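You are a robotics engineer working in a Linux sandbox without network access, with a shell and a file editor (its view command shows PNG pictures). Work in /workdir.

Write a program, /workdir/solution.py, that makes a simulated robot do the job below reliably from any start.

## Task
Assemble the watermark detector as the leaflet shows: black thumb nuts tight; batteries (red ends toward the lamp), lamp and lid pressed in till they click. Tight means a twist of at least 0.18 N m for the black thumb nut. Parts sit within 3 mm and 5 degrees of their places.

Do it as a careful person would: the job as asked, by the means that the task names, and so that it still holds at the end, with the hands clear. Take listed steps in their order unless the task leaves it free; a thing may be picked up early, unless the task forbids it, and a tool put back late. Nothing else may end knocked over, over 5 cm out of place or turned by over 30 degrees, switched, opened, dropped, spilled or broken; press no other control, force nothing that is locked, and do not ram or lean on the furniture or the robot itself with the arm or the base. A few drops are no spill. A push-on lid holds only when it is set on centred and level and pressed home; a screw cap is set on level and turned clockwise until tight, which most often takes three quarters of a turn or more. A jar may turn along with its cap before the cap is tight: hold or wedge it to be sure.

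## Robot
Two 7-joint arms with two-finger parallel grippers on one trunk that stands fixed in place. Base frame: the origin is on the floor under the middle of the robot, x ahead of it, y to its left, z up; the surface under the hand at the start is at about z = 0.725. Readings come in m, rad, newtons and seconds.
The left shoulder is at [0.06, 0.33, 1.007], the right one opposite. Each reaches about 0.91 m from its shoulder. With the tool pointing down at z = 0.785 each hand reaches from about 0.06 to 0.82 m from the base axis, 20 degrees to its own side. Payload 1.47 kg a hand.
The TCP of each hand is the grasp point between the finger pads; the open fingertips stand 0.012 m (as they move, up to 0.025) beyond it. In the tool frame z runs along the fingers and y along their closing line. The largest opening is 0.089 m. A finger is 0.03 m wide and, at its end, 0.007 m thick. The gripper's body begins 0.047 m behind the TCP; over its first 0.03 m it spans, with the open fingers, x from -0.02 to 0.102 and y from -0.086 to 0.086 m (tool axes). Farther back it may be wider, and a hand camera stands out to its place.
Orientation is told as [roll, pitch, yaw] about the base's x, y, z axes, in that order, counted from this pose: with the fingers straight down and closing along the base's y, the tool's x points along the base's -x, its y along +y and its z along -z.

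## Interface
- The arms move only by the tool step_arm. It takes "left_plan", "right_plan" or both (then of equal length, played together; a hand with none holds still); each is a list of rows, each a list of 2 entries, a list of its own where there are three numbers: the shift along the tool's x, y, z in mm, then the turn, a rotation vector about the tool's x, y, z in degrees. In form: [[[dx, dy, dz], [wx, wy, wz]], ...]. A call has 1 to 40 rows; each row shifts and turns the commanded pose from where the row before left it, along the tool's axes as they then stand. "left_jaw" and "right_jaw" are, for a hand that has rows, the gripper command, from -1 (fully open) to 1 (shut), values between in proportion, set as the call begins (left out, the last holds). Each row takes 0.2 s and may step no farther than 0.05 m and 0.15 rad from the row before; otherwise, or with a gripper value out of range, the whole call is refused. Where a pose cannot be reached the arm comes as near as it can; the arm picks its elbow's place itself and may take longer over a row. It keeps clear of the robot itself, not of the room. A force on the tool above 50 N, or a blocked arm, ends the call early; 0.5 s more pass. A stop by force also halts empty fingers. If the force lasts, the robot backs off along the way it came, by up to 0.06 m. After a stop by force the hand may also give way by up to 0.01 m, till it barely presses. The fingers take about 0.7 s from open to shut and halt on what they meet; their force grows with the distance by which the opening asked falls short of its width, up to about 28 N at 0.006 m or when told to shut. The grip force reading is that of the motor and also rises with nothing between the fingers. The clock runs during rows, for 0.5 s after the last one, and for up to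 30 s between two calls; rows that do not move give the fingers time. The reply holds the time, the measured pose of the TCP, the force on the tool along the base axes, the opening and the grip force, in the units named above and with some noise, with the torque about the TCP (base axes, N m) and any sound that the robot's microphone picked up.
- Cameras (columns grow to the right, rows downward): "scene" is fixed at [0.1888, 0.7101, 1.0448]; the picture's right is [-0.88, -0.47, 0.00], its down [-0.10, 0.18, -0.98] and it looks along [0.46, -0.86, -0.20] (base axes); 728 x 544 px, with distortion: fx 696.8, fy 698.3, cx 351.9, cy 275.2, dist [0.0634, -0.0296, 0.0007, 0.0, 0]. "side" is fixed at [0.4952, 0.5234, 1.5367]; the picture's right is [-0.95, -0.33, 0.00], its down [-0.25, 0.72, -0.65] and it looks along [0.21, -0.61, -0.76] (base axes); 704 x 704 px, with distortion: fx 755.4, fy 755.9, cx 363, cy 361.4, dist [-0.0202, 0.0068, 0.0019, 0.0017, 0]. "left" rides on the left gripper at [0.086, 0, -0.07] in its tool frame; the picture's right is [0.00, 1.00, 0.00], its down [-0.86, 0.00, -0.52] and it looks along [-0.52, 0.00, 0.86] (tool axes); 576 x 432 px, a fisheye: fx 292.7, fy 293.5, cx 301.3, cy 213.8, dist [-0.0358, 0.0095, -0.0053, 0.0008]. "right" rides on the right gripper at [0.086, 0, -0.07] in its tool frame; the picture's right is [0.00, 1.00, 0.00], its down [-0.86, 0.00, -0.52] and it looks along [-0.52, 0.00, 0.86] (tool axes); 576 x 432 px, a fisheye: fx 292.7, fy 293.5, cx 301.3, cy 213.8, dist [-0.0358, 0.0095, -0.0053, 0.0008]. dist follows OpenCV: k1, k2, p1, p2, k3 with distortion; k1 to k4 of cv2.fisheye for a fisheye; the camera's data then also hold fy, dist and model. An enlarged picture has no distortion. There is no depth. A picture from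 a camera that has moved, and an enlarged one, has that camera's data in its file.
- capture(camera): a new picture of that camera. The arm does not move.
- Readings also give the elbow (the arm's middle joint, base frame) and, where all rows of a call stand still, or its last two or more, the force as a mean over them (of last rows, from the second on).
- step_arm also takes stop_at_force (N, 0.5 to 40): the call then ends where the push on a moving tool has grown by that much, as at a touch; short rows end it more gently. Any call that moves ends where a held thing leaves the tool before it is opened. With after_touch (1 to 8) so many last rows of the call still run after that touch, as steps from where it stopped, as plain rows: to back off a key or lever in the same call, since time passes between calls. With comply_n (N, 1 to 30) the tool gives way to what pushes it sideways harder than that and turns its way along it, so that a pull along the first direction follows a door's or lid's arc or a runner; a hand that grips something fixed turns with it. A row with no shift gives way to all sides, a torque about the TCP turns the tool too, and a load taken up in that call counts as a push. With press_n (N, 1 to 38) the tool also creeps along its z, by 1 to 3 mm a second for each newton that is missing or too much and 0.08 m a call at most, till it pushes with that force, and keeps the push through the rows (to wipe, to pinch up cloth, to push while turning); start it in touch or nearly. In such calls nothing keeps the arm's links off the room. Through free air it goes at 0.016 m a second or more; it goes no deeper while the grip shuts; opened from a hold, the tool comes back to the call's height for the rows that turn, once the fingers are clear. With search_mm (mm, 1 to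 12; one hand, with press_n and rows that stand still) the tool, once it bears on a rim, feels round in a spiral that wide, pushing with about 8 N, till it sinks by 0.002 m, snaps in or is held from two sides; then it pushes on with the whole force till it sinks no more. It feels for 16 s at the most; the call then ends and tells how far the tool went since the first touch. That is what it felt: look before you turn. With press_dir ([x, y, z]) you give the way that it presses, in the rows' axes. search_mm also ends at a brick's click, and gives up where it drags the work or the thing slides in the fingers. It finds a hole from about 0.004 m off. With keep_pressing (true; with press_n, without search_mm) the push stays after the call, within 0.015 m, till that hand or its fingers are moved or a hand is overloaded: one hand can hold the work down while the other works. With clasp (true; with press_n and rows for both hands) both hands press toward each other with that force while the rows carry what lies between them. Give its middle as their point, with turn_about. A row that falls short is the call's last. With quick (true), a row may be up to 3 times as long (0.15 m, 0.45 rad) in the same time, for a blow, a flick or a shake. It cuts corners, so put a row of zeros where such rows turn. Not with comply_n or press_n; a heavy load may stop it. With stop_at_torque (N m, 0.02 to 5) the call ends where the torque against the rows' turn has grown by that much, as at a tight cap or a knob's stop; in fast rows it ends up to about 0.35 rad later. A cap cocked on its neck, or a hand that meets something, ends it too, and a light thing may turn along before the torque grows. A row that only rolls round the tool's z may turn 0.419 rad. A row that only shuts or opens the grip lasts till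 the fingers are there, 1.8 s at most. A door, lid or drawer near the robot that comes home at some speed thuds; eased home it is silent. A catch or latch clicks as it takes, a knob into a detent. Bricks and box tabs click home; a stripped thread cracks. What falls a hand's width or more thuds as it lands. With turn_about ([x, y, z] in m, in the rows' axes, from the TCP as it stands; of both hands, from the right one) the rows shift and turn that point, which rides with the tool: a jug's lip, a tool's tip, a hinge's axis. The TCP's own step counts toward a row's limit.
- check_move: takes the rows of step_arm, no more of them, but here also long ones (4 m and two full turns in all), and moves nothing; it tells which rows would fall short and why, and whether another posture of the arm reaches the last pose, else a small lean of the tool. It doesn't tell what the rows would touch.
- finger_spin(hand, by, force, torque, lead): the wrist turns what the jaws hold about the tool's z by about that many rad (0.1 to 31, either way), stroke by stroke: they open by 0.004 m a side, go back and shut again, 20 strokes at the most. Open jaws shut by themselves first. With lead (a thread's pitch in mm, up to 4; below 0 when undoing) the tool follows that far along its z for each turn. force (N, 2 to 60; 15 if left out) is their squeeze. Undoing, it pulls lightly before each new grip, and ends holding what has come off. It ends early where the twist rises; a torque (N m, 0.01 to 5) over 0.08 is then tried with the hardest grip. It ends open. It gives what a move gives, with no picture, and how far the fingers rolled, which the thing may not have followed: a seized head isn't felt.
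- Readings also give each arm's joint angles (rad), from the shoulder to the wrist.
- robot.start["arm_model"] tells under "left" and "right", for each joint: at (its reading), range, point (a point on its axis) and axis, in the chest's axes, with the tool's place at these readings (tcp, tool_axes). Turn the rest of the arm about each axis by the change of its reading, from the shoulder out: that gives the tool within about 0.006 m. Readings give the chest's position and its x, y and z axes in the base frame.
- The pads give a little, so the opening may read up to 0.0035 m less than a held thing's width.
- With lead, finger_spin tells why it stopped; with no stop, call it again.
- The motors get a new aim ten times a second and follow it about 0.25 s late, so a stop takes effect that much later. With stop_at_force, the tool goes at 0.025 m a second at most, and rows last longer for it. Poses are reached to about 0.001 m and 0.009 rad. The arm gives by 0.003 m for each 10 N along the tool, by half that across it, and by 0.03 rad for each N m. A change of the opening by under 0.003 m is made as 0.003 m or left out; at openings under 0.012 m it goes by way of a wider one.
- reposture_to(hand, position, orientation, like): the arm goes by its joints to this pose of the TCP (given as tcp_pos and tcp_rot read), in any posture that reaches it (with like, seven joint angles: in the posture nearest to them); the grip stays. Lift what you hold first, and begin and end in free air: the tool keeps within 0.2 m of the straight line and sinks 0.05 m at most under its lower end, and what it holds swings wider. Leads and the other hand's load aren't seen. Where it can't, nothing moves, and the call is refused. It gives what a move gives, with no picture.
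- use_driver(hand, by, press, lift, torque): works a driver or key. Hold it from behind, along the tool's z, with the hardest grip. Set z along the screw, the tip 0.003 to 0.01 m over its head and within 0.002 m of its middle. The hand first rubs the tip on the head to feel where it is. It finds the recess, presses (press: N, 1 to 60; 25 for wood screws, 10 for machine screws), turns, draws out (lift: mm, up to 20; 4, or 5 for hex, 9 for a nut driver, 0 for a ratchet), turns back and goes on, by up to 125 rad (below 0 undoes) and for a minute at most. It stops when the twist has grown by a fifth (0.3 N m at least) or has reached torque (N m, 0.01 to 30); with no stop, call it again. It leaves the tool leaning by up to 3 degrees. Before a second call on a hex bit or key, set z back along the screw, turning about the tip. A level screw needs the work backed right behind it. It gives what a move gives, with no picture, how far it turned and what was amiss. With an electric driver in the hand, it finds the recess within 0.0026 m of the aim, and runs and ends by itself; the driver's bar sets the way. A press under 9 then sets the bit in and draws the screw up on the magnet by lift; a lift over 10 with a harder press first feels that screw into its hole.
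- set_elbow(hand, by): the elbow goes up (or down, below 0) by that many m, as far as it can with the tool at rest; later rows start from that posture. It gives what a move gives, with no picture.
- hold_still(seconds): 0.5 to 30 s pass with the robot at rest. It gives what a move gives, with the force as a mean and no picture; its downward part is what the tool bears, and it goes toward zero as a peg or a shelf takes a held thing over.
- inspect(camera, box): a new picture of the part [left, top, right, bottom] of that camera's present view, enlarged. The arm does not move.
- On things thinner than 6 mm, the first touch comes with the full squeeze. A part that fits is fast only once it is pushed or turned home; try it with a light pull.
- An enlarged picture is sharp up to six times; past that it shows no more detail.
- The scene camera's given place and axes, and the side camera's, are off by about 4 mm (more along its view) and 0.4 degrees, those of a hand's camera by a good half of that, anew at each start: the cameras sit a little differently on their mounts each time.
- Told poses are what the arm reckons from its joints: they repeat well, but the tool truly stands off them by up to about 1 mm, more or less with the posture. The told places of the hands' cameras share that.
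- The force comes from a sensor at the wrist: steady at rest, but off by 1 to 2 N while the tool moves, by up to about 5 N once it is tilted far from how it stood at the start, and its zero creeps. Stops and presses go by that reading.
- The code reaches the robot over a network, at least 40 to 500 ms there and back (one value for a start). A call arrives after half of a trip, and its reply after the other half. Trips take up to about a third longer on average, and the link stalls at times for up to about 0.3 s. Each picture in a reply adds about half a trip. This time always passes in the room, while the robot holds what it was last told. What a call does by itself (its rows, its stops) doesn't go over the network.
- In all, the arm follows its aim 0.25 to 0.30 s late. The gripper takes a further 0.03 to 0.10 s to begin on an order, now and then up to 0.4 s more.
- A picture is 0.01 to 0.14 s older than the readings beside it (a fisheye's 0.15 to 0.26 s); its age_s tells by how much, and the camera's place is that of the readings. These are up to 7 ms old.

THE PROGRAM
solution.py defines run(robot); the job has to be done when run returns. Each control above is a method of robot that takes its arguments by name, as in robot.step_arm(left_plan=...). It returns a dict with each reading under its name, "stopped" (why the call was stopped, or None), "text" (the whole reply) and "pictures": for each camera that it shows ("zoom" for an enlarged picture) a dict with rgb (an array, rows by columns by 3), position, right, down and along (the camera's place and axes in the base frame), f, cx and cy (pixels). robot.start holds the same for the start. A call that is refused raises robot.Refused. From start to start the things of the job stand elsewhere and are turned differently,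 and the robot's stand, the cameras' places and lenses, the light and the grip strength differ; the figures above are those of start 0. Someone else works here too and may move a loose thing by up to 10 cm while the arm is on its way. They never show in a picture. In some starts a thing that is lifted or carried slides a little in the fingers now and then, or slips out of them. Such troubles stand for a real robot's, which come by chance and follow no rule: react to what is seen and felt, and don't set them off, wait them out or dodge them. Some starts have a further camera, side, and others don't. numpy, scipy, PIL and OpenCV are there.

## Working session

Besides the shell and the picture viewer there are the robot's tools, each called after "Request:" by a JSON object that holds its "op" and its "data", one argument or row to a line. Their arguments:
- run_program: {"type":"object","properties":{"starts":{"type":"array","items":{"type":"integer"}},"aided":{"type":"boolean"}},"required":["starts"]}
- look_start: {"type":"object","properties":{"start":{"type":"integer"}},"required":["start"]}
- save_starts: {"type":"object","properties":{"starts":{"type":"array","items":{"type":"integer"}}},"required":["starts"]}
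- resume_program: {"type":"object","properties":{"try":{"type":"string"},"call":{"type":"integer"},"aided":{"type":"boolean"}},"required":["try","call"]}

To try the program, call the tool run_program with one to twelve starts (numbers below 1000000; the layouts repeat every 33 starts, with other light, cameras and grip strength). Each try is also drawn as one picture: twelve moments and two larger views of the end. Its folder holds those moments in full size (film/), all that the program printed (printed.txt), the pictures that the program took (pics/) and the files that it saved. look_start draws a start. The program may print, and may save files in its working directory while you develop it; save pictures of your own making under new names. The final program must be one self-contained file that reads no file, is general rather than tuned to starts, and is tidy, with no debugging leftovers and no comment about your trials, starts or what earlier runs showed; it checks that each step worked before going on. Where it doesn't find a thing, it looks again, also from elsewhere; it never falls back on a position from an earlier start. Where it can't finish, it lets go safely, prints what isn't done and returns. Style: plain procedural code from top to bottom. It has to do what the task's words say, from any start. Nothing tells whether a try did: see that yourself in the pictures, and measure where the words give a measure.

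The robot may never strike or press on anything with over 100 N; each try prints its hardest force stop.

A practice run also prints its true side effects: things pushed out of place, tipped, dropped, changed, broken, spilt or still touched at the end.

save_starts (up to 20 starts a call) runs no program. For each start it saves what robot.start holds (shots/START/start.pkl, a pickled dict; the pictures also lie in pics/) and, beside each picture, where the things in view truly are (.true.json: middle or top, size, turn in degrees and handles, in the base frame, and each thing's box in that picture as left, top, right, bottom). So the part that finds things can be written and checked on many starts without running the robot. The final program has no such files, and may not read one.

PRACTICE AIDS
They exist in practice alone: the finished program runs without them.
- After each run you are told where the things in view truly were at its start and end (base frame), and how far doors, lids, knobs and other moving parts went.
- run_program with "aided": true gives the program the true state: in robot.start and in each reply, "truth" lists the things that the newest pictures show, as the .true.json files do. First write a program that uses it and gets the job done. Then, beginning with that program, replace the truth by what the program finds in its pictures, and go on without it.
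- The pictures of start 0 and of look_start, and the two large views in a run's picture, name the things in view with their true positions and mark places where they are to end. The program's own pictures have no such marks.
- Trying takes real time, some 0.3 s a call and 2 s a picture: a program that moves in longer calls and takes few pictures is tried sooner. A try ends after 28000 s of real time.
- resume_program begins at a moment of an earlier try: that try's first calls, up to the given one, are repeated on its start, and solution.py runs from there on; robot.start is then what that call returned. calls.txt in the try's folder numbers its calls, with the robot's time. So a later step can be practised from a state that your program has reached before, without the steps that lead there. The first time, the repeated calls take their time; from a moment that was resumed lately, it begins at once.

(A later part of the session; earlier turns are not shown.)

```bash
cd /workdir; cat src/b_*.py
```

```text
# ---------------------------------------------------------------- models

Solid = namedtuple("Solid", "centre half colour bevel axis")

# Colours as offsets from the table's green: log red/green, log blue/green, log brightness, and their leeway.
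COLOURS = {
    "table": (0.0, 0.0, -0.1, 0.06, 0.6), "white": (0.21, 0.03, 0.45, 0.07, 0.4),
    "black": (0.15, 0.15, -0.9, 0.12, 0.45), "red": (1.0, 0.1, -0.7, 0.4, 0.6),
    "steel": (0.14, 0.13, 0.0, 0.15, 1.0), "grey": (0.14, 0.12, 0.2, 0.06, 0.45),
    "teal": (-0.2, 0.17, 0.15, 0.3, 0.5), "paper": (0.14, 0.1, 0.55, 0.15, 0.4),
    "clear": (0.025, 0.09, 0.12, 0.04, 0.3), "blue": (0.0, 0.43, -0.35, 0.12, 0.45),
    "navy": (-0.05, 0.5, -0.6, 0.16, 0.5), "nut": (0.15, 0.13, -0.6, 0.07, 0.4),
    "green": (-0.3, -0.3, -0.15, 0.17, 0.5), "orange": (0.72, -0.5, -0.1, 0.2, 0.5),
    "slate": (0.08, 0.19, -0.1, 0.06, 0.45), "wood": (0.5, -0.23, -0.25, 0.15, 0.5),
    "shadow": (0.15, 0.15, -1.5, 0.3, 0.9), "open": (0.0, 0.0, 0.0, 9.0, 9.0),
    "finger": (0.15, 0.15, -1.3, 0.15, 0.6), "amber": (0.76, -0.6, -0.2, 0.36, 0.7),
}
COLOUR_INDEX = {name: i for i, name in enumerate(COLOURS)}
COLOUR_TABLE = np.array(list(COLOURS.values()), np.float32)


def box(u, v, w, colour, bevel=0.5):
    span = np.array([sorted(u), sorted(v), sorted(w)], float) * MM
    return Solid(span.mean(1), (span[:, 1] - span[:, 0]) / 2, COLOUR_INDEX[colour], bevel * MM, None)


def rod(centre, axis, radius, length, colour, bevel=0.5):
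    half = np.full(3, radius * MM)
    half[axis] = length * MM / 2
    return Solid(np.array(centre, float) * MM, half, COLOUR_INDEX[colour], bevel * MM, axis)


def skeleton(solids, spacing=2.0 * MM):
    """Points along the solids' edges: place, direction, the two faces' normals, rounding, side, owner."""
    rows, E = [], np.eye(3)
    for i, s in enumerate(solids):
        inner = s.half - s.bevel
        for a in range(3) if s.axis is None else [s.axis]:
            b, c = (a + 1) % 3, (a + 2) % 3
            n = int(max(2 * inner[a] / spacing, min(2.2 * inner[a] / MM, 3)))
            along = ((np.arange(n) + 0.5) / max(n, 1) * 2 - 1) * inner[a]
            if s.axis is None:
                for sb, sc, t in product((-1, 1), (-1, 1), along):
                    place = s.centre + E[a] * t + E[b] * sb * inner[b] + E[c] * sc * inner[c]
                    rows.append(np.r_[place, E[a], E[b] * sb, E[c] * sc, s.bevel, 0, i])
                continue
            for side, t in product((-1, 1), along):
                rows.append(np.r_[s.centre + E[a] * t, E[a], E[b], E[c], s.half[b], side, i])
            count = max(14, int(2 * np.pi * inner[b] / spacing))
            for side, t in product((-1, 1), np.arange(count) * 2 * np.pi / count):
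                out = E[b] * np.cos(t) + E[c] * np.sin(t)
                place = s.centre + E[a] * side * inner[a] + out * inner[b]
                rows.append(np.r_[place, np.cross(E[a], out), out, E[a] * side, s.bevel, 0, i])
    return np.array(rows)


def model(name, size, cues, solids, creases=False, period=180, marks=()):
    """cues: the colours that give it away from afar; period: the turn about z, in degrees, that leaves it the same;
    marks: printed spots that tell its way round."""
    return SimpleNamespace(name=name, half=np.array(size) * MM / 2, cues=cues, solids=solids, edges=skeleton(solids),
                           creases=creases, period=period * DEG, marks=marks)


PLATE = 22.0
TRAY, SOCKET, SLOT, POCKET = -61.5, -1.5, 23.5, 62.5
POST, POST_TOP = 37.0, 66.0


def base_solids():
    """The base in its own frame: x runs from the battery tray to the posts, z starts at its foot."""
    def wall(middle, u, v, height):
        return box((middle + u[0], middle + u[1]), v, (PLATE, PLATE + height), "black")

    solids = [box((-102.5, 102.5), (-52, 52), (2.7, PLATE), "white", 2.2), wall(TRAY, (-26, 26), (-2, 2), 7),
              box((-47.5, -31.5), (-45, -35), (PLATE, PLATE + 3), "red", 0.7)]
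    for s in (-1, 1):
        solids += [wall(TRAY, (25.5 * s, 28.5 * s), (-20, 20), 9), wall(TRAY, (-26, 26), (17 * s, 20 * s), 7),
                   wall(SOCKET, (11.4 * s, 14.4 * s), (-18.4, 18.4), 6),
                   wall(SOCKET, (-12, 12), (15.4 * s, 18.4 * s), 6),
                   wall(SLOT, (-5.4, 5.4), (24.4 * s, 27.4 * s), 16),
                   wall(POCKET, (-23.4, 23.4), (24.4 * s, 27.4 * s), 16),
                   rod((POCKET, POST * s, (PLATE + POST_TOP) / 2), 2, 3, POST_TOP - PLATE, "steel", 1)]
        for t in (-1, 1):
            solids += [wall(SLOT, (2.4 * t, 5.4 * t), (20 * s, 25 * s), 16),
                       wall(POCKET, (20.4 * t, 23.4 * t), (18 * s, 25 * s), 16)]
    return solids


BASE = model("detector base", (205, 104, 44), ["white"], base_solids(), period=360)
STAMP = model("stamp plate", (40, 48, 8), ["grey", "paper"], [
    box((-20, 20), (-24, 24), (-4, 4), "grey"), box((-13, 13), (-15.5, 15.5), (4, 4.05), "paper", 0),
    box((-11.2, 11.2), (-13.4, 13.4), (4.05, 4.1), "teal", 0)], creases=True)
BLOCK = model("clear acrylic block", (40, 48, 20), ["clear"], [
    box((-20, 20), (-24, 24), (-10, 10), "clear", 0.4)], creases=True)
FRAME = model("blue clamp frame", (48, 94, 6), ["blue"], [
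    box((-24, 24), (-47, 47), (-3, 3), "blue", 0.3), rod((0, 0, 3), 2, 18, 0.05, "open", 0),
    rod((0, -POST, 3), 2, 3.75, 0.05, "open", 0), rod((0, POST, 3), 2, 3.75, 0.05, "open", 0)])
NUT = model("black thumb nut", (26, 26, 13), ["nut"], [
    rod((0, 0, 2), 2, 13.3, 9, "nut", 0.3), rod((0, 0, 6.5), 2, 3.3, 0.05, "shadow", 0),
    rod((0, 0, -4.5), 2, 7.5, 4, "nut", 0.3), rod((0, 0, -6.5), 2, 3.3, 0.05, "shadow", 0)], period=0)
FILTER = model("green filter slide", (4, 48, 42), ["green", "wood"], [
    box((-2, 2), (-24, 24), (7.1, 21), "green"), box((-2, 2), (-24, 24), (-21, -14.8), "green"),
    box((-2, 2), (-24, -18), (-16, 8), "green"), box((-2, 2), (18, 24), (-16, 8), "green"),
    box((-0.3, 0.3), (-19, 19), (-16, 8), "open", 0)], creases=True)
LAMP = model("orange lamp plug", (22, 30, 32), ["orange"], [
    box((-11, 11), (-15, 15), (-16, 16), "amber", 1.5), rod((12.6, 0, 3.3), 0, 7.7, 3.3, "white", 1.5)], period=360,
    marks=[((-4, s * 4.5, 16), "black") for s in (-1, 1)] + [((4, s * 4.5, 16), "orange") for s in (-1, 1)])
BATTERY = model("battery", (50, 14, 14), ["navy", "red"], [
    rod((-7, 0, 0), 0, 7, 36, "navy"), rod((17.4, 0, 0), 0, 7, 12.8, "red"),
    rod((24.4, 0, 0), 0, 2.5, 1.2, "steel", 0.3)], period=360)
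LID = model("grey battery lid", (64, 47, 19), ["slate"], [
    box((-32, 32), (-23.5, 23.5), (-9, 9.6), "slate", 0.4), box((-29, 29), (-20.5, 20.5), (-9.05, -9), "open", 0)],
    creases=True)
STANDS = {
    FRAME.name: [box((-34, 34), (23 * s, 31 * s), (-15, -3), "wood") for s in (-1, 1)] + [
        box((-5, 5), (-23, 23), (-15, -3), "wood")],
    FILTER.name: [box((2.5 * s, 20 * s), (-30, 30), (-31, -11), "wood") for s in (-1, 1)],
    BATTERY.name: [box((-18, 18), (-26, 26), (-11, -4), "wood")],
}


def lying(height, pitch=0, roll=0):
    return pose((0, 0, TABLE + height * MM), 0, pitch * DEG, roll * DEG)


# The ways in which each thing may lie, the usual one first.
RESTINGS = {
    BASE.name: [lying(0)], STAMP.name: [lying(4)], BLOCK.name: [lying(10)], FRAME.name: [lying(15), lying(3)],
    NUT.name: [lying(6.5)], FILTER.name: [lying(31), lying(21)], LAMP.name: [lying(16)],
    BATTERY.name: [lying(11), lying(7)], LID.name: [lying(9.5)],
}


def half_height(thing, T):
    return np.abs(T[2, :3]) @ thing.half


def on_table(thing, T):
    return at_height(T, TABLE + half_height(thing, T))


def sides(thing):
    """The thing on the table with each of its sides up, but for the lamp standing on its lens."""
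    turns = [pose(roll=k * np.pi / 2) for k in range(4)] + [pose(pitch=-np.pi / 2), pose(pitch=np.pi / 2)]
    return [on_table(thing, turn) for turn in turns[:5 if thing is LAMP else 6]]


def symmetries(thing):
    """The turns that leave the thing as it was."""
    if thing is NUT:
        return [pose(yaw=a) for a in np.arange(0, 360, 30) * DEG]
    if thing is BATTERY:
        return [pose(roll=a) for a in np.arange(0, 360, 15) * DEG]
    return [pose(yaw=yaw, roll=roll) for yaw in ([0] if thing is LAMP else [0, np.pi])
            for roll in ([0, np.pi] if thing in (BLOCK, FRAME) else [0])]


def distinct(thing, poses):
    """Those of the poses that have, as far as can be told, a different side of the thing up."""
    turns, kept = np.array(symmetries(thing))[:, :3, :3], []
    for T in poses:
        if all((turns @ T[2, :3] @ other[2, :3]).max() < np.cos(16 * DEG) for other in kept):
            kept.append(T)
    return kept


def reach_of_tips(gap):
    """How far the fingertips stand beyond the TCP at this opening."""
    return np.sqrt(0.055 ** 2 - (gap / 2 - 0.009) ** 2) - 0.030


def gripper(gap):
    """The hand's solids in the tool frame."""
    tip, pad = reach_of_tips(gap) / MM, gap / 2 / MM
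    solids = [box((-27, 27), (-52, 52), (-150, -47), "finger"), box((-56, -27), (-20, 20), (-120, -80), "finger")]
    for s in (-1, 1):
        solids += [box((-15.5, 15.5), (pad * s, (pad + 7) * s), (tip - 38, tip), "finger"),
                   box((-9, 9), ((pad + 7) * s, (pad + 13.5) * s), (tip - 38, tip - 7), "finger"),
                   box((-15, 15), ((pad + 3) * s, (pad + 19) * s), (tip - 68, tip - 38), "finger"),
                   box((-7, 7), ((pad + 19) * s, (pad + 48) * s), (tip - 90, tip - 52), "finger")]
    return solids
```

```bash
cd /workdir; cat src/c_*.py
```

```text
# ---------------------------------------------------------------- seeing

def camera_of(picture):
    T = pose(picture["position"])
    T[:3, :3] = Rotation.from_matrix(np.stack([picture[k] for k in ("right", "down", "along")], 1)).as_matrix()
    return T


def make_view(picture, tool, gap, mount, usual_tint=None):
    """A picture with its corrected camera pose, its colours counted from the table's, and the fingers in it."""
    told = camera_of(picture)
    rgb = picture["rgb"].astype(np.float32)
    level = np.log(cv2.GaussianBlur(rgb, (0, 0), 0.9) + 8)
    tint = np.stack([level[..., 0] - level[..., 1], level[..., 2] - level[..., 1], level[..., 1]], -1)
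    few = tint[::4, ::4].reshape(-1, 3)
    table = np.array([-0.15, -0.14, 4.8], np.float32) if usual_tint is None else usual_tint.copy()
    for leeway in (0.16, 0.08, 0.05) if usual_tint is None else (0.06,):
        green = few[(norm(few[:, :2] - table[:2], axis=1) < leeway) & (few[:, 2] > 3.6)]
        if len(green) > 0.08 * len(few):
            table = np.median(green, 0)
    return SimpleNamespace(lens=picture, told=told, camera=told @ mount, rgb=rgb, tint=tint - table, table=table,
                           tool=tool, hand=(gripper(gap), tool))


def pixels(view, points):
    lens = view.lens
    p = apply(inv(view.camera), points)
    x, y, z = p[..., 0], p[..., 1], p[..., 2]
    if lens.get("model") == "fisheye":
        r = np.maximum(np.hypot(x, y), 1e-9)
        t, k = np.minimum(np.arctan2(r, z), 1.5), lens["dist"]
        scale = np.where(t < 1.0, t * (1 + k[0] * t ** 2 + k[1] * t ** 4 + k[2] * t ** 6 + k[3] * t ** 8), 9) / r
    else:
        scale = 1 / np.maximum(z, 1e-3)
    return np.stack([lens["f"] * x * scale + lens["cx"], lens.get("fy", lens["f"]) * y * scale + lens["cy"]], -1)


def in_picture(view, uv, margin=4):
    height, width = view.rgb.shape[:2]
    return (uv.min(-1) > margin) & (uv[..., 0] < width - margin) & (uv[..., 1] < height - margin)


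def sample(image, uv):
    flat = uv.astype(np.float32).reshape(len(uv), -1, 2)
    values = cv2.remap(image, flat[..., 0], flat[..., 1], cv2.INTER_LINEAR, borderMode=cv2.BORDER_REPLICATE)
    return values.reshape(uv.shape[:-1] + image.shape[2:])


def likeness(tint, colour):
    c = COLOUR_TABLE[colour]
    hue = ((tint[..., 0] - c[..., 0]) ** 2 + (tint[..., 1] - c[..., 1]) ** 2) / c[..., 3] ** 2
    return np.exp(-0.5 * (hue + ((tint[..., 2] - c[..., 2]) / c[..., 4]) ** 2))


def cast(bodies, eye, targets):
    """What the rays from eye to the targets meet first: distance, running number of the solid, and colour."""
    rays = unit(targets - eye)
    depth, owner = np.full(len(rays), np.inf), np.full(len(rays), -1)
    colours = []
    for solids, T in bodies:
        start, d = apply(inv(T), eye), rays @ T[:3, :3]
        d[np.abs(d) < 1e-9] = 1e-9
        for s in solids:
            o = start - s.centre
            t1, t2 = (-s.half - o) / d, (s.half - o) / d
            near, far = np.minimum(t1, t2).max(1), np.maximum(t1, t2).min(1)
            if s.axis is not None:
                k = [(s.axis + 1) % 3, (s.axis + 2) % 3]
                a, b = (d[:, k] ** 2).sum(1), d[:, k] @ o[k]
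                square = b * b - a * (o[k] @ o[k] - s.half[k[0]] ** 2)
                root = np.sqrt(np.maximum(square, 0))
                near = np.maximum(near, (-b - root) / a)
                far = np.where(square > 0, np.minimum(far, (-b + root) / a), -1)
            hit = (near < far) & (near > 0) & (near < depth)
            depth[hit], owner[hit] = near[hit], len(colours)
            colours.append(s.colour)
    return depth, owner, np.array(colours + [COLOUR_INDEX["table"]])[owner]


def outline(thing, T, view, others, most=10000):
    """The thing's edge points that this view should show, with the colours on either side of them."""
    K = thing.edges[::1 + len(thing.edges) // most]
    eye = view.camera[:3, 3]
    place, bevel, side, own = apply(T, K[:, :3]), K[:, 12:13], K[:, 13], K[:, 14]
    along, first, second = (K[:, i:i + 3] @ T[:3, :3].T for i in (3, 6, 9))
    to_eye = unit(eye - place)
    a, b = (first * to_eye).sum(1), (second * to_eye).sum(1)
    out = unit(np.cross(along, to_eye))
    out *= np.where(side != 0, side, np.sign((out * (first + second)).sum(1)))[:, None]
    rim = (a * b < 0) | (side != 0)
    crease = (a > 0.2) & (b > 0.2) & thing.creases & (own == 0)
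    place = place + bevel * np.where(rim[:, None], out, (first + second) / np.sqrt(2))
    step = 0.4 * MM + 0.42 * bevel * (side == 0)[:, None]
    keep = (rim | crease) & (np.abs((along * to_eye).sum(1)) < 0.93) & in_picture(view, pixels(view, place), 8)
    place, along, out, own, step, crease = (x[keep] for x in (place, along, out, own, step, crease))
    n = len(place)
    depth, owner, colour = cast([(thing.solids, T)] + others, eye, np.r_[place - 0.3 * MM * out, place + step * out])
    open_side = depth[n:] > norm(place - eye, axis=1) - 6 * MM
    keep = (owner[:n] == own) & open_side & ((colour[:n] != colour[n:]) | crease)
    keep &= colour[n:] != COLOUR_INDEX["finger"]
    return SimpleNamespace(place=place[keep], along=along[keep], out=out[keep], inner=colour[:n][keep],
                           outer=colour[n:][keep], count=int(keep.sum()))


def find_edges(view, seen, reach):
    """Looks across each expected edge for the real one: pixel, direction in px^-1 m, offset, whether it was found."""
    uv = pixels(view, seen.place)
    along = pixels(view, seen.place + seen.along * MM) - uv
    across = unit(along)[:, ::-1] * [-1, 1]
    scale = ((pixels(view, seen.place + seen.out * MM) - uv) * across).sum(1) / MM
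    across, scale = across * np.sign(scale)[:, None], np.maximum(np.abs(scale), 100)
    pixel = 1 / np.median(scale)
    blur, reach = max(0.16 * MM, 0.8 * pixel), max(reach, 2 * pixel)
    step = blur / 1.6
    count = int(reach / step) + 5
    offsets = np.arange(-count, count + 1) * step
    spread = np.linspace(-1, 1, 5) * max(1, 1.5 * pixel / MM)
    grid = (uv[:, None, None] + (across * scale[:, None])[:, None, None] * offsets[None, :, None, None]
            + along[:, None, None] * spread[None, None, :, None])
    profile = sample(view.rgb, grid).mean(2)
    slope = gaussian_filter1d(profile, 1.6, axis=1, order=1) * 5 / (profile.mean(1, keepdims=True) + 12)
    change = np.stack([2 * (slope[..., 0] - slope[..., 1]), 2 * (slope[..., 2] - slope[..., 1]), slope.mean(-1)], -1)
    inner, outer = COLOUR_TABLE[seen.inner], COLOUR_TABLE[seen.outer]
    expected = (outer[:, :3] - inner[:, :3]) * [2, 2, 1]
    sure = (norm(expected, axis=1) > 0.6) & (np.maximum(inner[:, 4], outer[:, 4]) < 1)
    strength = norm(change, axis=2)
    strength[sure[:, None] & ((change * expected[:, None]).sum(2) < 0)] = 0
    merit = np.sqrt(strength) * np.exp(-0.5 * (offsets / reach) ** 2)
    merit[(strength < np.roll(strength, 1, 1)) | (strength < np.roll(strength, -1, 1))] = 0
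    merit[:, :4] = merit[:, -4:] = 0
    rows, k = np.arange(len(uv)), np.clip(merit.argmax(1), 1, 2 * count - 1)
    before, peak, after = strength[rows, k - 1], strength[rows, k], strength[rows, k + 1]
    offset = offsets[k] + step * np.clip(0.5 * (before - after) / np.minimum(before - 2 * peak + after, -1e-6), -1, 1)
    found = (merit[rows, k] > 0) & (peak > np.clip(0.15 * norm(expected, axis=1), 0.06, 0.2))
    return uv + across * (scale * offset)[:, None], across / scale[:, None], offset, found, pixel


def fit(thing, guess, views, others, leeway, reaches=(3, 1.6, 0.9, 0.6), axes=np.eye(3)):
    """Draws the model onto the pictures' edges. leeway is how far it may go from the guess, along and about
    the axes, in mm and degrees. Gives the pose and the share of its edges that the pictures bear out."""
    stiffness = np.diag(1 / (np.array(leeway) * np.repeat([MM, DEG], 3)) ** 2)
    frame = np.eye(4)
    frame[:3, :3], frame[:3, 3] = axes, guess[:3, 3]
    local = inv(frame) @ guess
    x, share = np.zeros(6), 0.0
    for reach in reaches:
        T, columns = frame @ twist(x) @ local, []
        for view in views:
            seen = outline(thing, T, view, others + [view.hand])
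            if seen.count < 10:
                return guess, 0.0
            target, across, _, found, pixel = find_edges(view, seen, reach * MM)
            points = apply(inv(T), seen.place)
            columns.append([found, np.full(seen.count, pixel)] + [
                ((pixels(view, apply(frame @ twist(x + dx) @ local, points)) - target) * across).sum(1)
                for dx in np.r_[np.zeros((1, 6)), np.eye(6) * 1e-4]])
        found, pixel, miss, *moved = np.concatenate(columns, 1)
        slope, dx = (np.array(moved) - miss).T / 1e-4, np.zeros(6)
        for width in (1, 0.5, 0.3, 0.2, 0.2):
            scatter = np.maximum(width * reach * MM, 0.4 * pixel)
            weight = found / (1 + ((miss + slope @ dx) / scatter) ** 2) ** 2 / np.maximum(0.3 * MM, 0.7 * pixel) ** 2
            dx = -np.linalg.solve(slope.T @ (slope * weight[:, None]) + stiffness,
                                  slope.T @ (weight * miss) + stiffness @ x)
        x = x + dx
        share = np.mean(found * (np.abs(miss + slope @ dx) < np.maximum(0.35 * MM, 0.8 * pixel)))
    return frame @ twist(x) @ local, share


def colour_match(thing, T, view, others):
    """How well the picture's colours agree with the thing standing there, from 0 to 1."""
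    eye, radius = view.camera[:3, 3], norm(thing.half)
    grid = np.stack(np.meshgrid(*[np.linspace(-radius, radius, 44)] * 2), -1).reshape(-1, 2)
    points = T[:3, 3] + grid @ view.camera[:3, :2].T
    _, owner, colour = cast([(thing.solids, T)] + others + [view.hand], eye, points)
    uv = pixels(view, points)
    mine = (owner >= 0) & (owner < len(thing.solids)) & in_picture(view, uv) & (colour != COLOUR_INDEX["open"])
    if mine.sum() < 8:
        return 0.0
    match = np.minimum(3 * likeness(sample(view.tint, uv[mine]), colour[mine]), 1)
    if thing is BLOCK:
        match[cast(others, eye, points[mine])[1] >= 0] = 1
    score = np.mean(match) * np.mean([match[colour[mine] == c].mean() for c in set(colour[mine])]) ** 0.5
    if thing.marks:
        spots = pixels(view, apply(T, np.array([place for place, _ in thing.marks]) * MM))
        hue = sample(view.tint, spots)[:, :2]
        wanted = COLOUR_TABLE[[COLOUR_INDEX[colour] for _, colour in thing.marks], :2]
        score *= 0.8 + 0.2 * np.tanh(4 * ((hue - hue.mean(0)) * (wanted - wanted.mean(0))).mean())
    return score


def plane(z, low, high, step):
    x, y = np.meshgrid(np.arange(low[0], high[0], step), np.arange(low[1], high[1], step), indexing="ij")
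    return np.stack([x, y, np.full_like(x, z)], -1)


def top_view(view, points):
    """The picture laid onto a level plane of points: colours, and where it shows that plane at all."""
    uv, coarse = pixels(view, points), points[::3, ::3]
    hidden = cast([view.hand], view.camera[:3, 3], coarse.reshape(-1, 3))[1].reshape(coarse.shape[:2]) >= 0
    hidden = np.kron(maximum_filter(hidden, 3), np.ones((3, 3), bool))[:uv.shape[0], :uv.shape[1]]
    return sample(view.tint, uv), in_picture(view, uv) & ~hidden


def resemblance(thing, view, points, known):
    """How much each point of the plane looks like the thing, and how much like the table or a known body."""
    tint, shown = top_view(view, points)
    table = likeness(tint, COLOUR_INDEX["table"]) * shown
    tint = tint - cv2.blur(tint * table[..., None], (51, 51)) / (cv2.blur(table, (51, 51))[..., None] + 0.02)
    like = np.max([likeness(tint, COLOUR_INDEX[colour]) for colour in thing.cues], 0) * shown
    _, owner, colour = (x.reshape(shown.shape) for x in cast(known, view.camera[:3, 3], points.reshape(-1, 3)))
    usual = likeness(tint, colour) * (owner >= 0) * shown
    return np.maximum(like - usual, 0), np.maximum(table, usual)


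def blobs(thing, view, low, high, known):
    """The likeliest places for the thing: patches of its size and colour with nothing strange round them."""
    step = 2.5 * MM
    maps = resemblance(thing, view, plane(TABLE + 15 * MM, low, high, step), known)
    size = int(1.7 * np.sqrt(np.sort(thing.half)[1:].prod()) / step) | 1
    span = int(2 * thing.half.max() / step) | 1
    inner, outer = (span + 4, span + 4), (span + 20, span + 20)
    ring = [(cv2.boxFilter(x, -1, outer, normalize=False) - cv2.boxFilter(x, -1, inner, normalize=False))
            / (np.prod(outer) - np.prod(inner)) for x in maps]
    score = (cv2.blur(maps[0], (size, size)) - ring[0]) * (0.15 + ring[1]) ** 2
    peaks = np.argwhere((score == maximum_filter(score, size + 2)) & (score > max(0.02, 0.2 * score.max())))
    return np.array(low) + peaks[np.argsort(-score[tuple(peaks.T)])] * step


def meeting_point(thing, views, xy, known):
    """Where the thing's colours, as seen from several sides, meet in space."""
    step, best = 2 * MM, (-1, None)
    for z in TABLE + np.arange(4, 75, 4) * MM:
        points = plane(z, xy - 0.05, xy + 0.05, step)
        common = np.min([resemblance(thing, view, points, known)[0] for view in views], 0)
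        heap = cv2.GaussianBlur(common, (0, 0), 0.5 * norm(thing.half) / step, borderType=cv2.BORDER_CONSTANT)
        best = max(best, (heap.max(), points.reshape(-1, 3)[heap.argmax()]), key=lambda f: f[0])
    return best[1]


def scan(thing, resting, xy, view, radius):
    """Tries the resting pose at all headings and places round xy; gives the best few with their scores."""
    size = norm(thing.half)
    step = max(MM, size / 55)
    z = resting[2, 3] + 0.5 * half_height(thing, resting)
    slack, margin = int(radius / step), int(1.5 * size / step) + 4
    low = np.array(xy) - (slack + margin) * step
    tint, shown = top_view(view, plane(z, low, low + (2 * (slack + margin) + 0.5) * step, step))
    smooth = cv2.GaussianBlur(tint * np.float32([2, 2, 0.8]), (0, 0), 0.9)
    gx, gy = np.gradient(smooth, axis=0), np.gradient(smooth, axis=1)
    edges = np.array([norm(gx * np.cos(a) + gy * np.sin(a), axis=2) for a in np.arange(8) * np.pi / 8])
    edges = np.maximum(edges - 0.7 * np.roll(edges, 4, 0), 0)
    faint = 0.01 + 0.05 * norm(COLOUR_TABLE[thing.solids[0].colour, :3] * [2, 2, 0.8])
    edges = (edges / (edges + faint) * shown).astype(np.float32)
    likes = {s.colour: np.float32(0.5) * likeness(tint, s.colour) * shown for s in thing.solids}
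    eye, width = view.camera[:3, 3], 2 * slack + 1
    period = max(thing.period, DEG) if abs(resting[2, 2]) > 0.99 else 2 * np.pi
    tries = []
    for yaw in np.arange(0, period - 1e-6, min(2.5 * step / size, 7.5 * DEG)):
        T = pose((xy[0], xy[1], 0), yaw) @ resting
        seen = outline(thing, T, view, [], most=700)
        if seen.count < 8:
            continue
        edge, beside, inside = ((eye + (p - eye) * ((z - eye[2]) / (p[:, 2:] - eye[2])))[:, :2] for p in (
            seen.place, seen.place + seen.along * MM, seen.place - seen.out * 1.5 * MM))
        ways = np.round(np.arctan2(*(beside - edge).T[::-1]) / (np.pi / 8) + 4).astype(int) % 8
        edge, inside = (np.clip(np.round((p - low) / step).astype(int) - slack, 0, 2 * margin) for p in (edge, inside))
        score = np.zeros((width, width), np.float32)
        for way, (i, j), (k, m), colour in zip(ways, edge, inside, seen.inner):
            score += edges[way, i:i + width, j:j + width]
            score += likes[colour][k:k + width, m:m + width]
        best = np.unravel_index(score.argmax(), score.shape)
        tries.append((score.max() / seen.count, yaw, shifted(T, np.r_[(np.array(best) - slack) * step, 0])))
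    chosen = []
    for score, yaw, T in sorted(tries, key=lambda t: -t[0]):
        apart = all(abs((yaw - other + period / 2) % period - period / 2) > 0.5 for _, other, _ in chosen)
        if apart and len(chosen) < 2 and score > 0.85 * max(t[0] for t in tries):
            chosen.append((score, yaw, T))
    return [(T, score) for score, _, T in chosen]


def judge(thing, guess, views, leeway, others, axes=np.eye(3)):
    """Fits the thing; gives its pose and a score from 0 to 1 for its edges and colours."""
    T, share = fit(thing, guess, views, others, leeway, axes=axes)
    scores = []
    for view in views:
        whole = outline(thing, T, view, others + [view.hand]).count / (1 + outline(
            thing, T, SimpleNamespace(**{**vars(view), "camera": facing(view.camera, T[:3, 3])}), others).count)
        scores.append(share * colour_match(thing, T, view, others) * min(1.0, 0.3 + whole))
    return T, np.mean(scores)


def best_of(fits):
    return max(fits, key=lambda f: f[1], default=(None, 0.0))


def facing(camera, point):
    """The camera turned on the spot so as to look at the point."""
    T = camera.copy()
    T[:3, :3] = Rotation.align_vectors([point - camera[:3, 3]], [camera[:3, 2]])[0].as_matrix() @ camera[:3, :3]
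    return T
```

```bash
cd /workdir; cat src/d_*.py
```

```text
# ---------------------------------------------------------------- moving

world = SimpleNamespace()
FINGERS_DOWN = np.diag([-1.0, 1.0, -1.0, 1.0])
SHOULDER = {"left": np.array([0.06, 0.33, 1.007]), "right": np.array([0.06, -0.33, 1.007])}
UPPER_ARM, FOREARM, WRIST_OFFSET, WRIST_TO_TCP = 0.2977, 0.3512, 0.076, 0.247
WIDE_OPEN = 0.089
TRAVEL = TABLE + 0.15
STILL = [[0.0, 0.0, 0.0], [0.0, 0.0, 0.0]]
MAP_LOW, MAP_HIGH, MAP_STEP = np.array([0.25, -0.8]), np.array([1.1, 0.65]), 5 * MM
LEAFLET_TOP, LEAFLET_LEAN = TABLE + 0.28, 0.36
HULL = np.array([(x, y * s, z) for s in (-1, 1) for x, y, z in (
    (-15, 55, 20), (15, 55, 20), (0, 20, 25), (0, 90, -50), (-27, 52, -47), (27, 52, -47), (112, 22, -62),
    (112, 22, -104), (70, 22, -62), (-56, 20, -80), (-48, 52, -140), (48, 52, -140))]) * MM


def tool(hand):
    roll, pitch, yaw = world.reading[hand + "_tcp_rot"]
    return pose(world.reading[hand + "_tcp_pos"], yaw, pitch, roll) @ FINGERS_DOWN


def opening(hand):
    return world.reading[hand + "_finger_gap"]


def last_joint(hand):
    """The wrist's roll, counted the way that tightens a nut."""
    return world.reading[hand + "_joint angles"][6] * (1 if hand == "right" else -1)


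def wrist(hand, position, z):
    """With the elbow up: the arm's stretch as a share of its length, the tool's x where the last joint is in the
    middle of its range, and the cosine between forearm and tool."""
    flange = position - WRIST_TO_TCP * z - SHOULDER[hand]
    forearm = unit(flange)
    for _ in range(3):
        ahead = unit(forearm - dot(forearm, z) * z)
        line = flange - WRIST_OFFSET * ahead
        length = norm(line, axis=-1, keepdims=True)
        bend = 0.22 + np.arccos(np.clip((length ** 2 + FOREARM ** 2 - UPPER_ARM ** 2) / (2 * length * FOREARM), -1, 1))
        forearm = unit(line) * np.cos(bend) - unit(UP - dot(UP, unit(line)) * unit(line)) * np.sin(bend)
    return length[..., 0] / (UPPER_ARM + FOREARM), ahead, dot(forearm, z)[..., 0]


def roll_of(hand, T):
    ahead = wrist(hand, T[..., :3, 3], T[..., :3, 2])[1]
    return np.arctan2(-dot(ahead, T[..., :3, 1]), dot(ahead, T[..., :3, 0]))[..., 0]


def rolled(hand, position, z, roll):
    """The tool pose at this place, pointing along z, with the last joint rolled so far."""
    ahead = wrist(hand, np.array(position), z)[1]
    x = ahead * np.cos(roll) + np.cross(z, ahead) * np.sin(roll)
    T = np.eye(4)
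    T[:3] = np.stack([x, np.cross(z, x), z, position], 1)
    return T


def leaflet_room(tools):
    """How far the hand stays in front of the leaflets at these tool poses."""
    points = HULL @ tools[..., :3, :3].swapaxes(-1, -2) + tools[..., None, :3, 3]
    column = np.clip(((points[..., 1] - MAP_LOW[1]) / MAP_STEP).astype(int), 0, len(world.leaflets) - 1)
    room = world.leaflets[column] + LEAFLET_LEAN * (points[..., 2] - TABLE) - points[..., 0]
    return np.maximum(room, points[..., 2] - LEAFLET_TOP).min(-1)


def crowding(room, least):
    return np.where(room > least, np.exp(-np.maximum(room - least, 0) / (1.5 * least)), np.inf)


def strain(hand, T):
    """What it costs the arm to hold these tool poses: 0 at ease, infinite out of reach."""
    stretch, ahead, in_line = wrist(hand, T[..., :3, 3], T[..., :3, 2])
    roll = np.arccos(np.clip(dot(ahead, T[..., :3, 0])[..., 0], -1, 1))
    out = T[..., :3, 3] - WRIST_TO_TCP * T[..., :3, 2] - SHOULDER[hand]
    across = np.arctan2(-out[..., 1] * np.sign(SHOULDER[hand][1]), out[..., 0])
    cost = np.maximum(stretch - 0.93, 0) * 25 + np.maximum(roll - 2.4, 0) * 3 + np.maximum(across - 0.6, 0) * 3
    return np.where((stretch < 0.985) & (roll < 2.85) & (in_line < 0.93) & (across < 0.9), cost, np.inf)


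def straight(start, end, step, turn=0.1):
    """Poses at even steps from start to end."""
    by = untwist(inv(start) @ end)
    count = int(max(norm(by[:3]) / step, norm(by[3:]) / turn)) + 1
    return [start @ twist(by * (i + 1) / count) for i in range(count)]


def swing(hand, start, end, step):
    """Poses from start to end that turn the way round which the last joint allows."""
    first, last = last_joint(hand) + wrap(roll_of(hand, start) - last_joint(hand)), roll_of(hand, end)
    tilt = norm(end[:3, 2] - start[:3, 2])
    count = int(max(norm(end[:3, 3] - start[:3, 3]) / step, abs(last - first) / 0.12, tilt / 0.08)) + 1
    path = []
    for share in np.arange(1, count + 1) / count:
        between = start + (end - start) * share
        T = rolled(hand, between[:3, 3], unit(between[:3, 2]), first + (last - first) * share)
        path += straight(path[-1] if path else start, T, 0.048, 0.145)
    return path


def play(hand, path, gap=None, settle=0, **options):
    """Runs the hand along the poses; gap is the opening asked of the fingers. Tells whether it was stopped."""
    poses = [world.aim[hand]] + list(path)
    steps = [untwist(inv(a) @ b) for a, b in zip(poses, poses[1:])]
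    rows = [[(s[:3] / MM).tolist(), (s[3:] / DEG).tolist()] for s in steps] + [STILL] * settle
    if gap is not None:
        options[hand + "_jaw"] = float(np.clip(1 - 2 * gap / WIDE_OPEN, -1, 1))
    for first in range(0, len(rows), 40):
        try:
            world.reading = world.robot.step_arm(**{hand + "_plan": rows[first:first + 40]}, **options)
        except world.robot.Refused as refusal:
            raise Trouble(f"a move was refused ({refusal})")
        world.heard += [line for line in world.reading["text"].splitlines() if line.startswith("heard")]
        if world.reading["stopped"]:
            world.aim[hand] = tool(hand)
            return True
    world.aim[hand] = poses[-1]
    return False


def move(hand, target, step=0.03, **options):
    return play(hand, straight(world.aim[hand], target, step), **options)


def glide(hand, path, gap=None):
    """Runs through free air, where nothing should stop the hand, and comes to rest."""
    if play(hand, path, gap, settle=2):
        raise Trouble(f"the {hand} hand was stopped on its way ({world.reading['stopped']})")
    if norm(world.aim[hand][:3, 3] - tool(hand)[:3, 3]) > 2 * MM:
        world.aim[hand] = tool(hand)


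def rise(hand, height, gap=None):
    glide(hand, straight(world.aim[hand], shifted(world.aim[hand], UP * height), 0.012), gap)


def route(hand, target, step=0.04):
    """Up, across and down to the target; drawn back toward the robot where a leaflet is in the way."""
    start = world.aim[hand]
    near = untwist(inv(start) @ target)
    if norm(near[:2]) < 0.015 and norm(near[3:]) < 0.2:
        return straight(start, target, step / 2)
    first, last = (at_height(T, max(T[2, 3], TRAVEL)) for T in (start, target))
    for back in (0, 0.06, 0.12, 0.2):
        a, b = (shifted(T, (-np.clip(T[0, 3] - 0.5, 0, back), 0, 0)) for T in (first, last))
        across = swing(hand, a, b, step)
        if leaflet_room(np.array(across)).min() > 15 * MM:
            break
    if back:
        across = straight(first, a, step) + across + straight(b, last, step)
    return straight(start, first, step) + across + straight(last, target, step / 2)


def wound_up(hand):
    """The shoulder's first and third joints may turn against each other till one is at its end."""
    return np.abs(world.reading[hand + "_joint angles"])[[0, 2]].max() > 2.6


def unwind(hand):
    place = SHOULDER[hand] * [1, 0.85, 1] + [0.46, 0, 0]
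    glide(hand, route(hand, rolled(hand, place, -UP, np.clip(last_joint(hand), -2, 2))))
    try:
        world.reading = world.robot.set_elbow(hand=hand, by=0.2)
        like = np.array(world.reading[hand + "_joint angles"]) * [0, 0, 0, 1, 0, 1, 1]
        world.reading = world.robot.reposture_to(hand=hand, position=world.reading[hand + "_tcp_pos"],
                                                 orientation=world.reading[hand + "_tcp_rot"], like=like.tolist())
    except world.robot.Refused as refusal:
        print(f"The {hand} arm stays as it is: {refusal}")
    world.aim[hand] = tool(hand)


def travel(hand, target, gap=None):
    for last in (False, False, True):
        glide(hand, route(hand, target), gap)
        off = untwist(inv(tool(hand)) @ target)
        if wound_up(hand) and not last:
            unwind(hand)
        elif norm(off[:3]) < 4 * MM and norm(off[3:]) < 3 * DEG:
            return
        world.aim[hand] = tool(hand)
    raise Trouble(f"the {hand} hand did not get where it was sent")


def park(hand):
    place = np.array([0.36, 0.44 * np.sign(SHOULDER[hand][1]), TABLE + 0.27])
    if norm(world.aim[hand][:3, 3] - place) > 0.02:
        glide(hand, route(hand, rolled(hand, place, -UP, np.clip(last_joint(hand), -2, 2))))


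def use(hand):
    park("right" if hand == "left" else "left")
    world.active = hand


def home_in(hand, target, within=0.3 * MM, tries=6):
    """The joints stick and slip by about a millimetre: nudges the aim till the measured pose is on target."""
    for _ in range(tries):
        now = tool(hand)
        shift = target[:3, 3] - now[:3, 3]
        turn = Rotation.from_matrix(target[:3, :3] @ now[:3, :3].T).as_rotvec()
        if norm(shift[:2]) < within and abs(shift[2]) < 0.7 * MM and norm(turn) < 0.4 * DEG:
            return
        aim = shifted(world.aim[hand], shift * (1.0 if norm(shift) > 1.5 * MM else 0.7))
        aim[:3, :3] = Rotation.from_rotvec(0.8 * turn).as_matrix() @ aim[:3, :3]
        if move(hand, aim, 0.005, settle=1, stop_at_force=12):
            return


def lower(hand, by, force=5, step=0.002):
    """Goes straight down till it meets something; tells whether it did."""
    return move(hand, shifted(world.aim[hand], -UP * by), step, stop_at_force=force, settle=1)


def look(hand, point=None, radius=None):
    """A view from the hand's camera: all of it, or enlarged round the point."""
    if point is None:
        picture = world.robot.capture(camera=hand)["pictures"][hand]
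    else:
        camera = tool(hand) @ world.camera_in_tool[hand] @ world.mount[hand]
        lens = world.lens[hand]
        height, width = lens["rgb"].shape[:2]
        middle = pixels(SimpleNamespace(lens=lens, camera=camera), point)
        half = int(np.clip(lens["f"] * np.arctan2(radius, norm(point - camera[:3, 3])), 48, 170))
        u, v = (int(np.clip(m, half, size - half)) for m, size in zip(middle, (width, height)))
        picture = world.robot.inspect(camera=hand, box=[u - half, v - half, u + half, v + half])["pictures"]["zoom"]
    return make_view(picture, tool(hand), opening(hand), world.mount[hand], world.tint[hand])


def viewpoint(hand, point, distance, roll, tilt):
    """The tool pose, tilted away from the shoulder, from which the camera looks straight at the point."""
    z = unit((point - SHOULDER[hand]) * [1, 1, 0]) * np.sin(tilt) - UP * np.cos(tilt)
    T = rolled(hand, point - 0.1 * z, z, roll)
    return shifted(T, point - apply(T @ world.camera_in_tool[hand], UP * distance))


def viewpoints(hand, point, distance):
    """The poses from which the hand can look at the point, in the order of their roll."""
    for tilt in np.array([0, 12, 24]) * DEG:
        poses = np.array([viewpoint(hand, point, distance, roll, tilt) for roll in np.arange(-2.6, 2.61, 0.2)])
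        poses = poses[(strain(hand, poses) < 1.2) & (leaflet_room(poses) > 0.02) & (poses[:, 2, 3] > TABLE + 0.11)]
        if len(poses) > 14:
            break
    return poses
```

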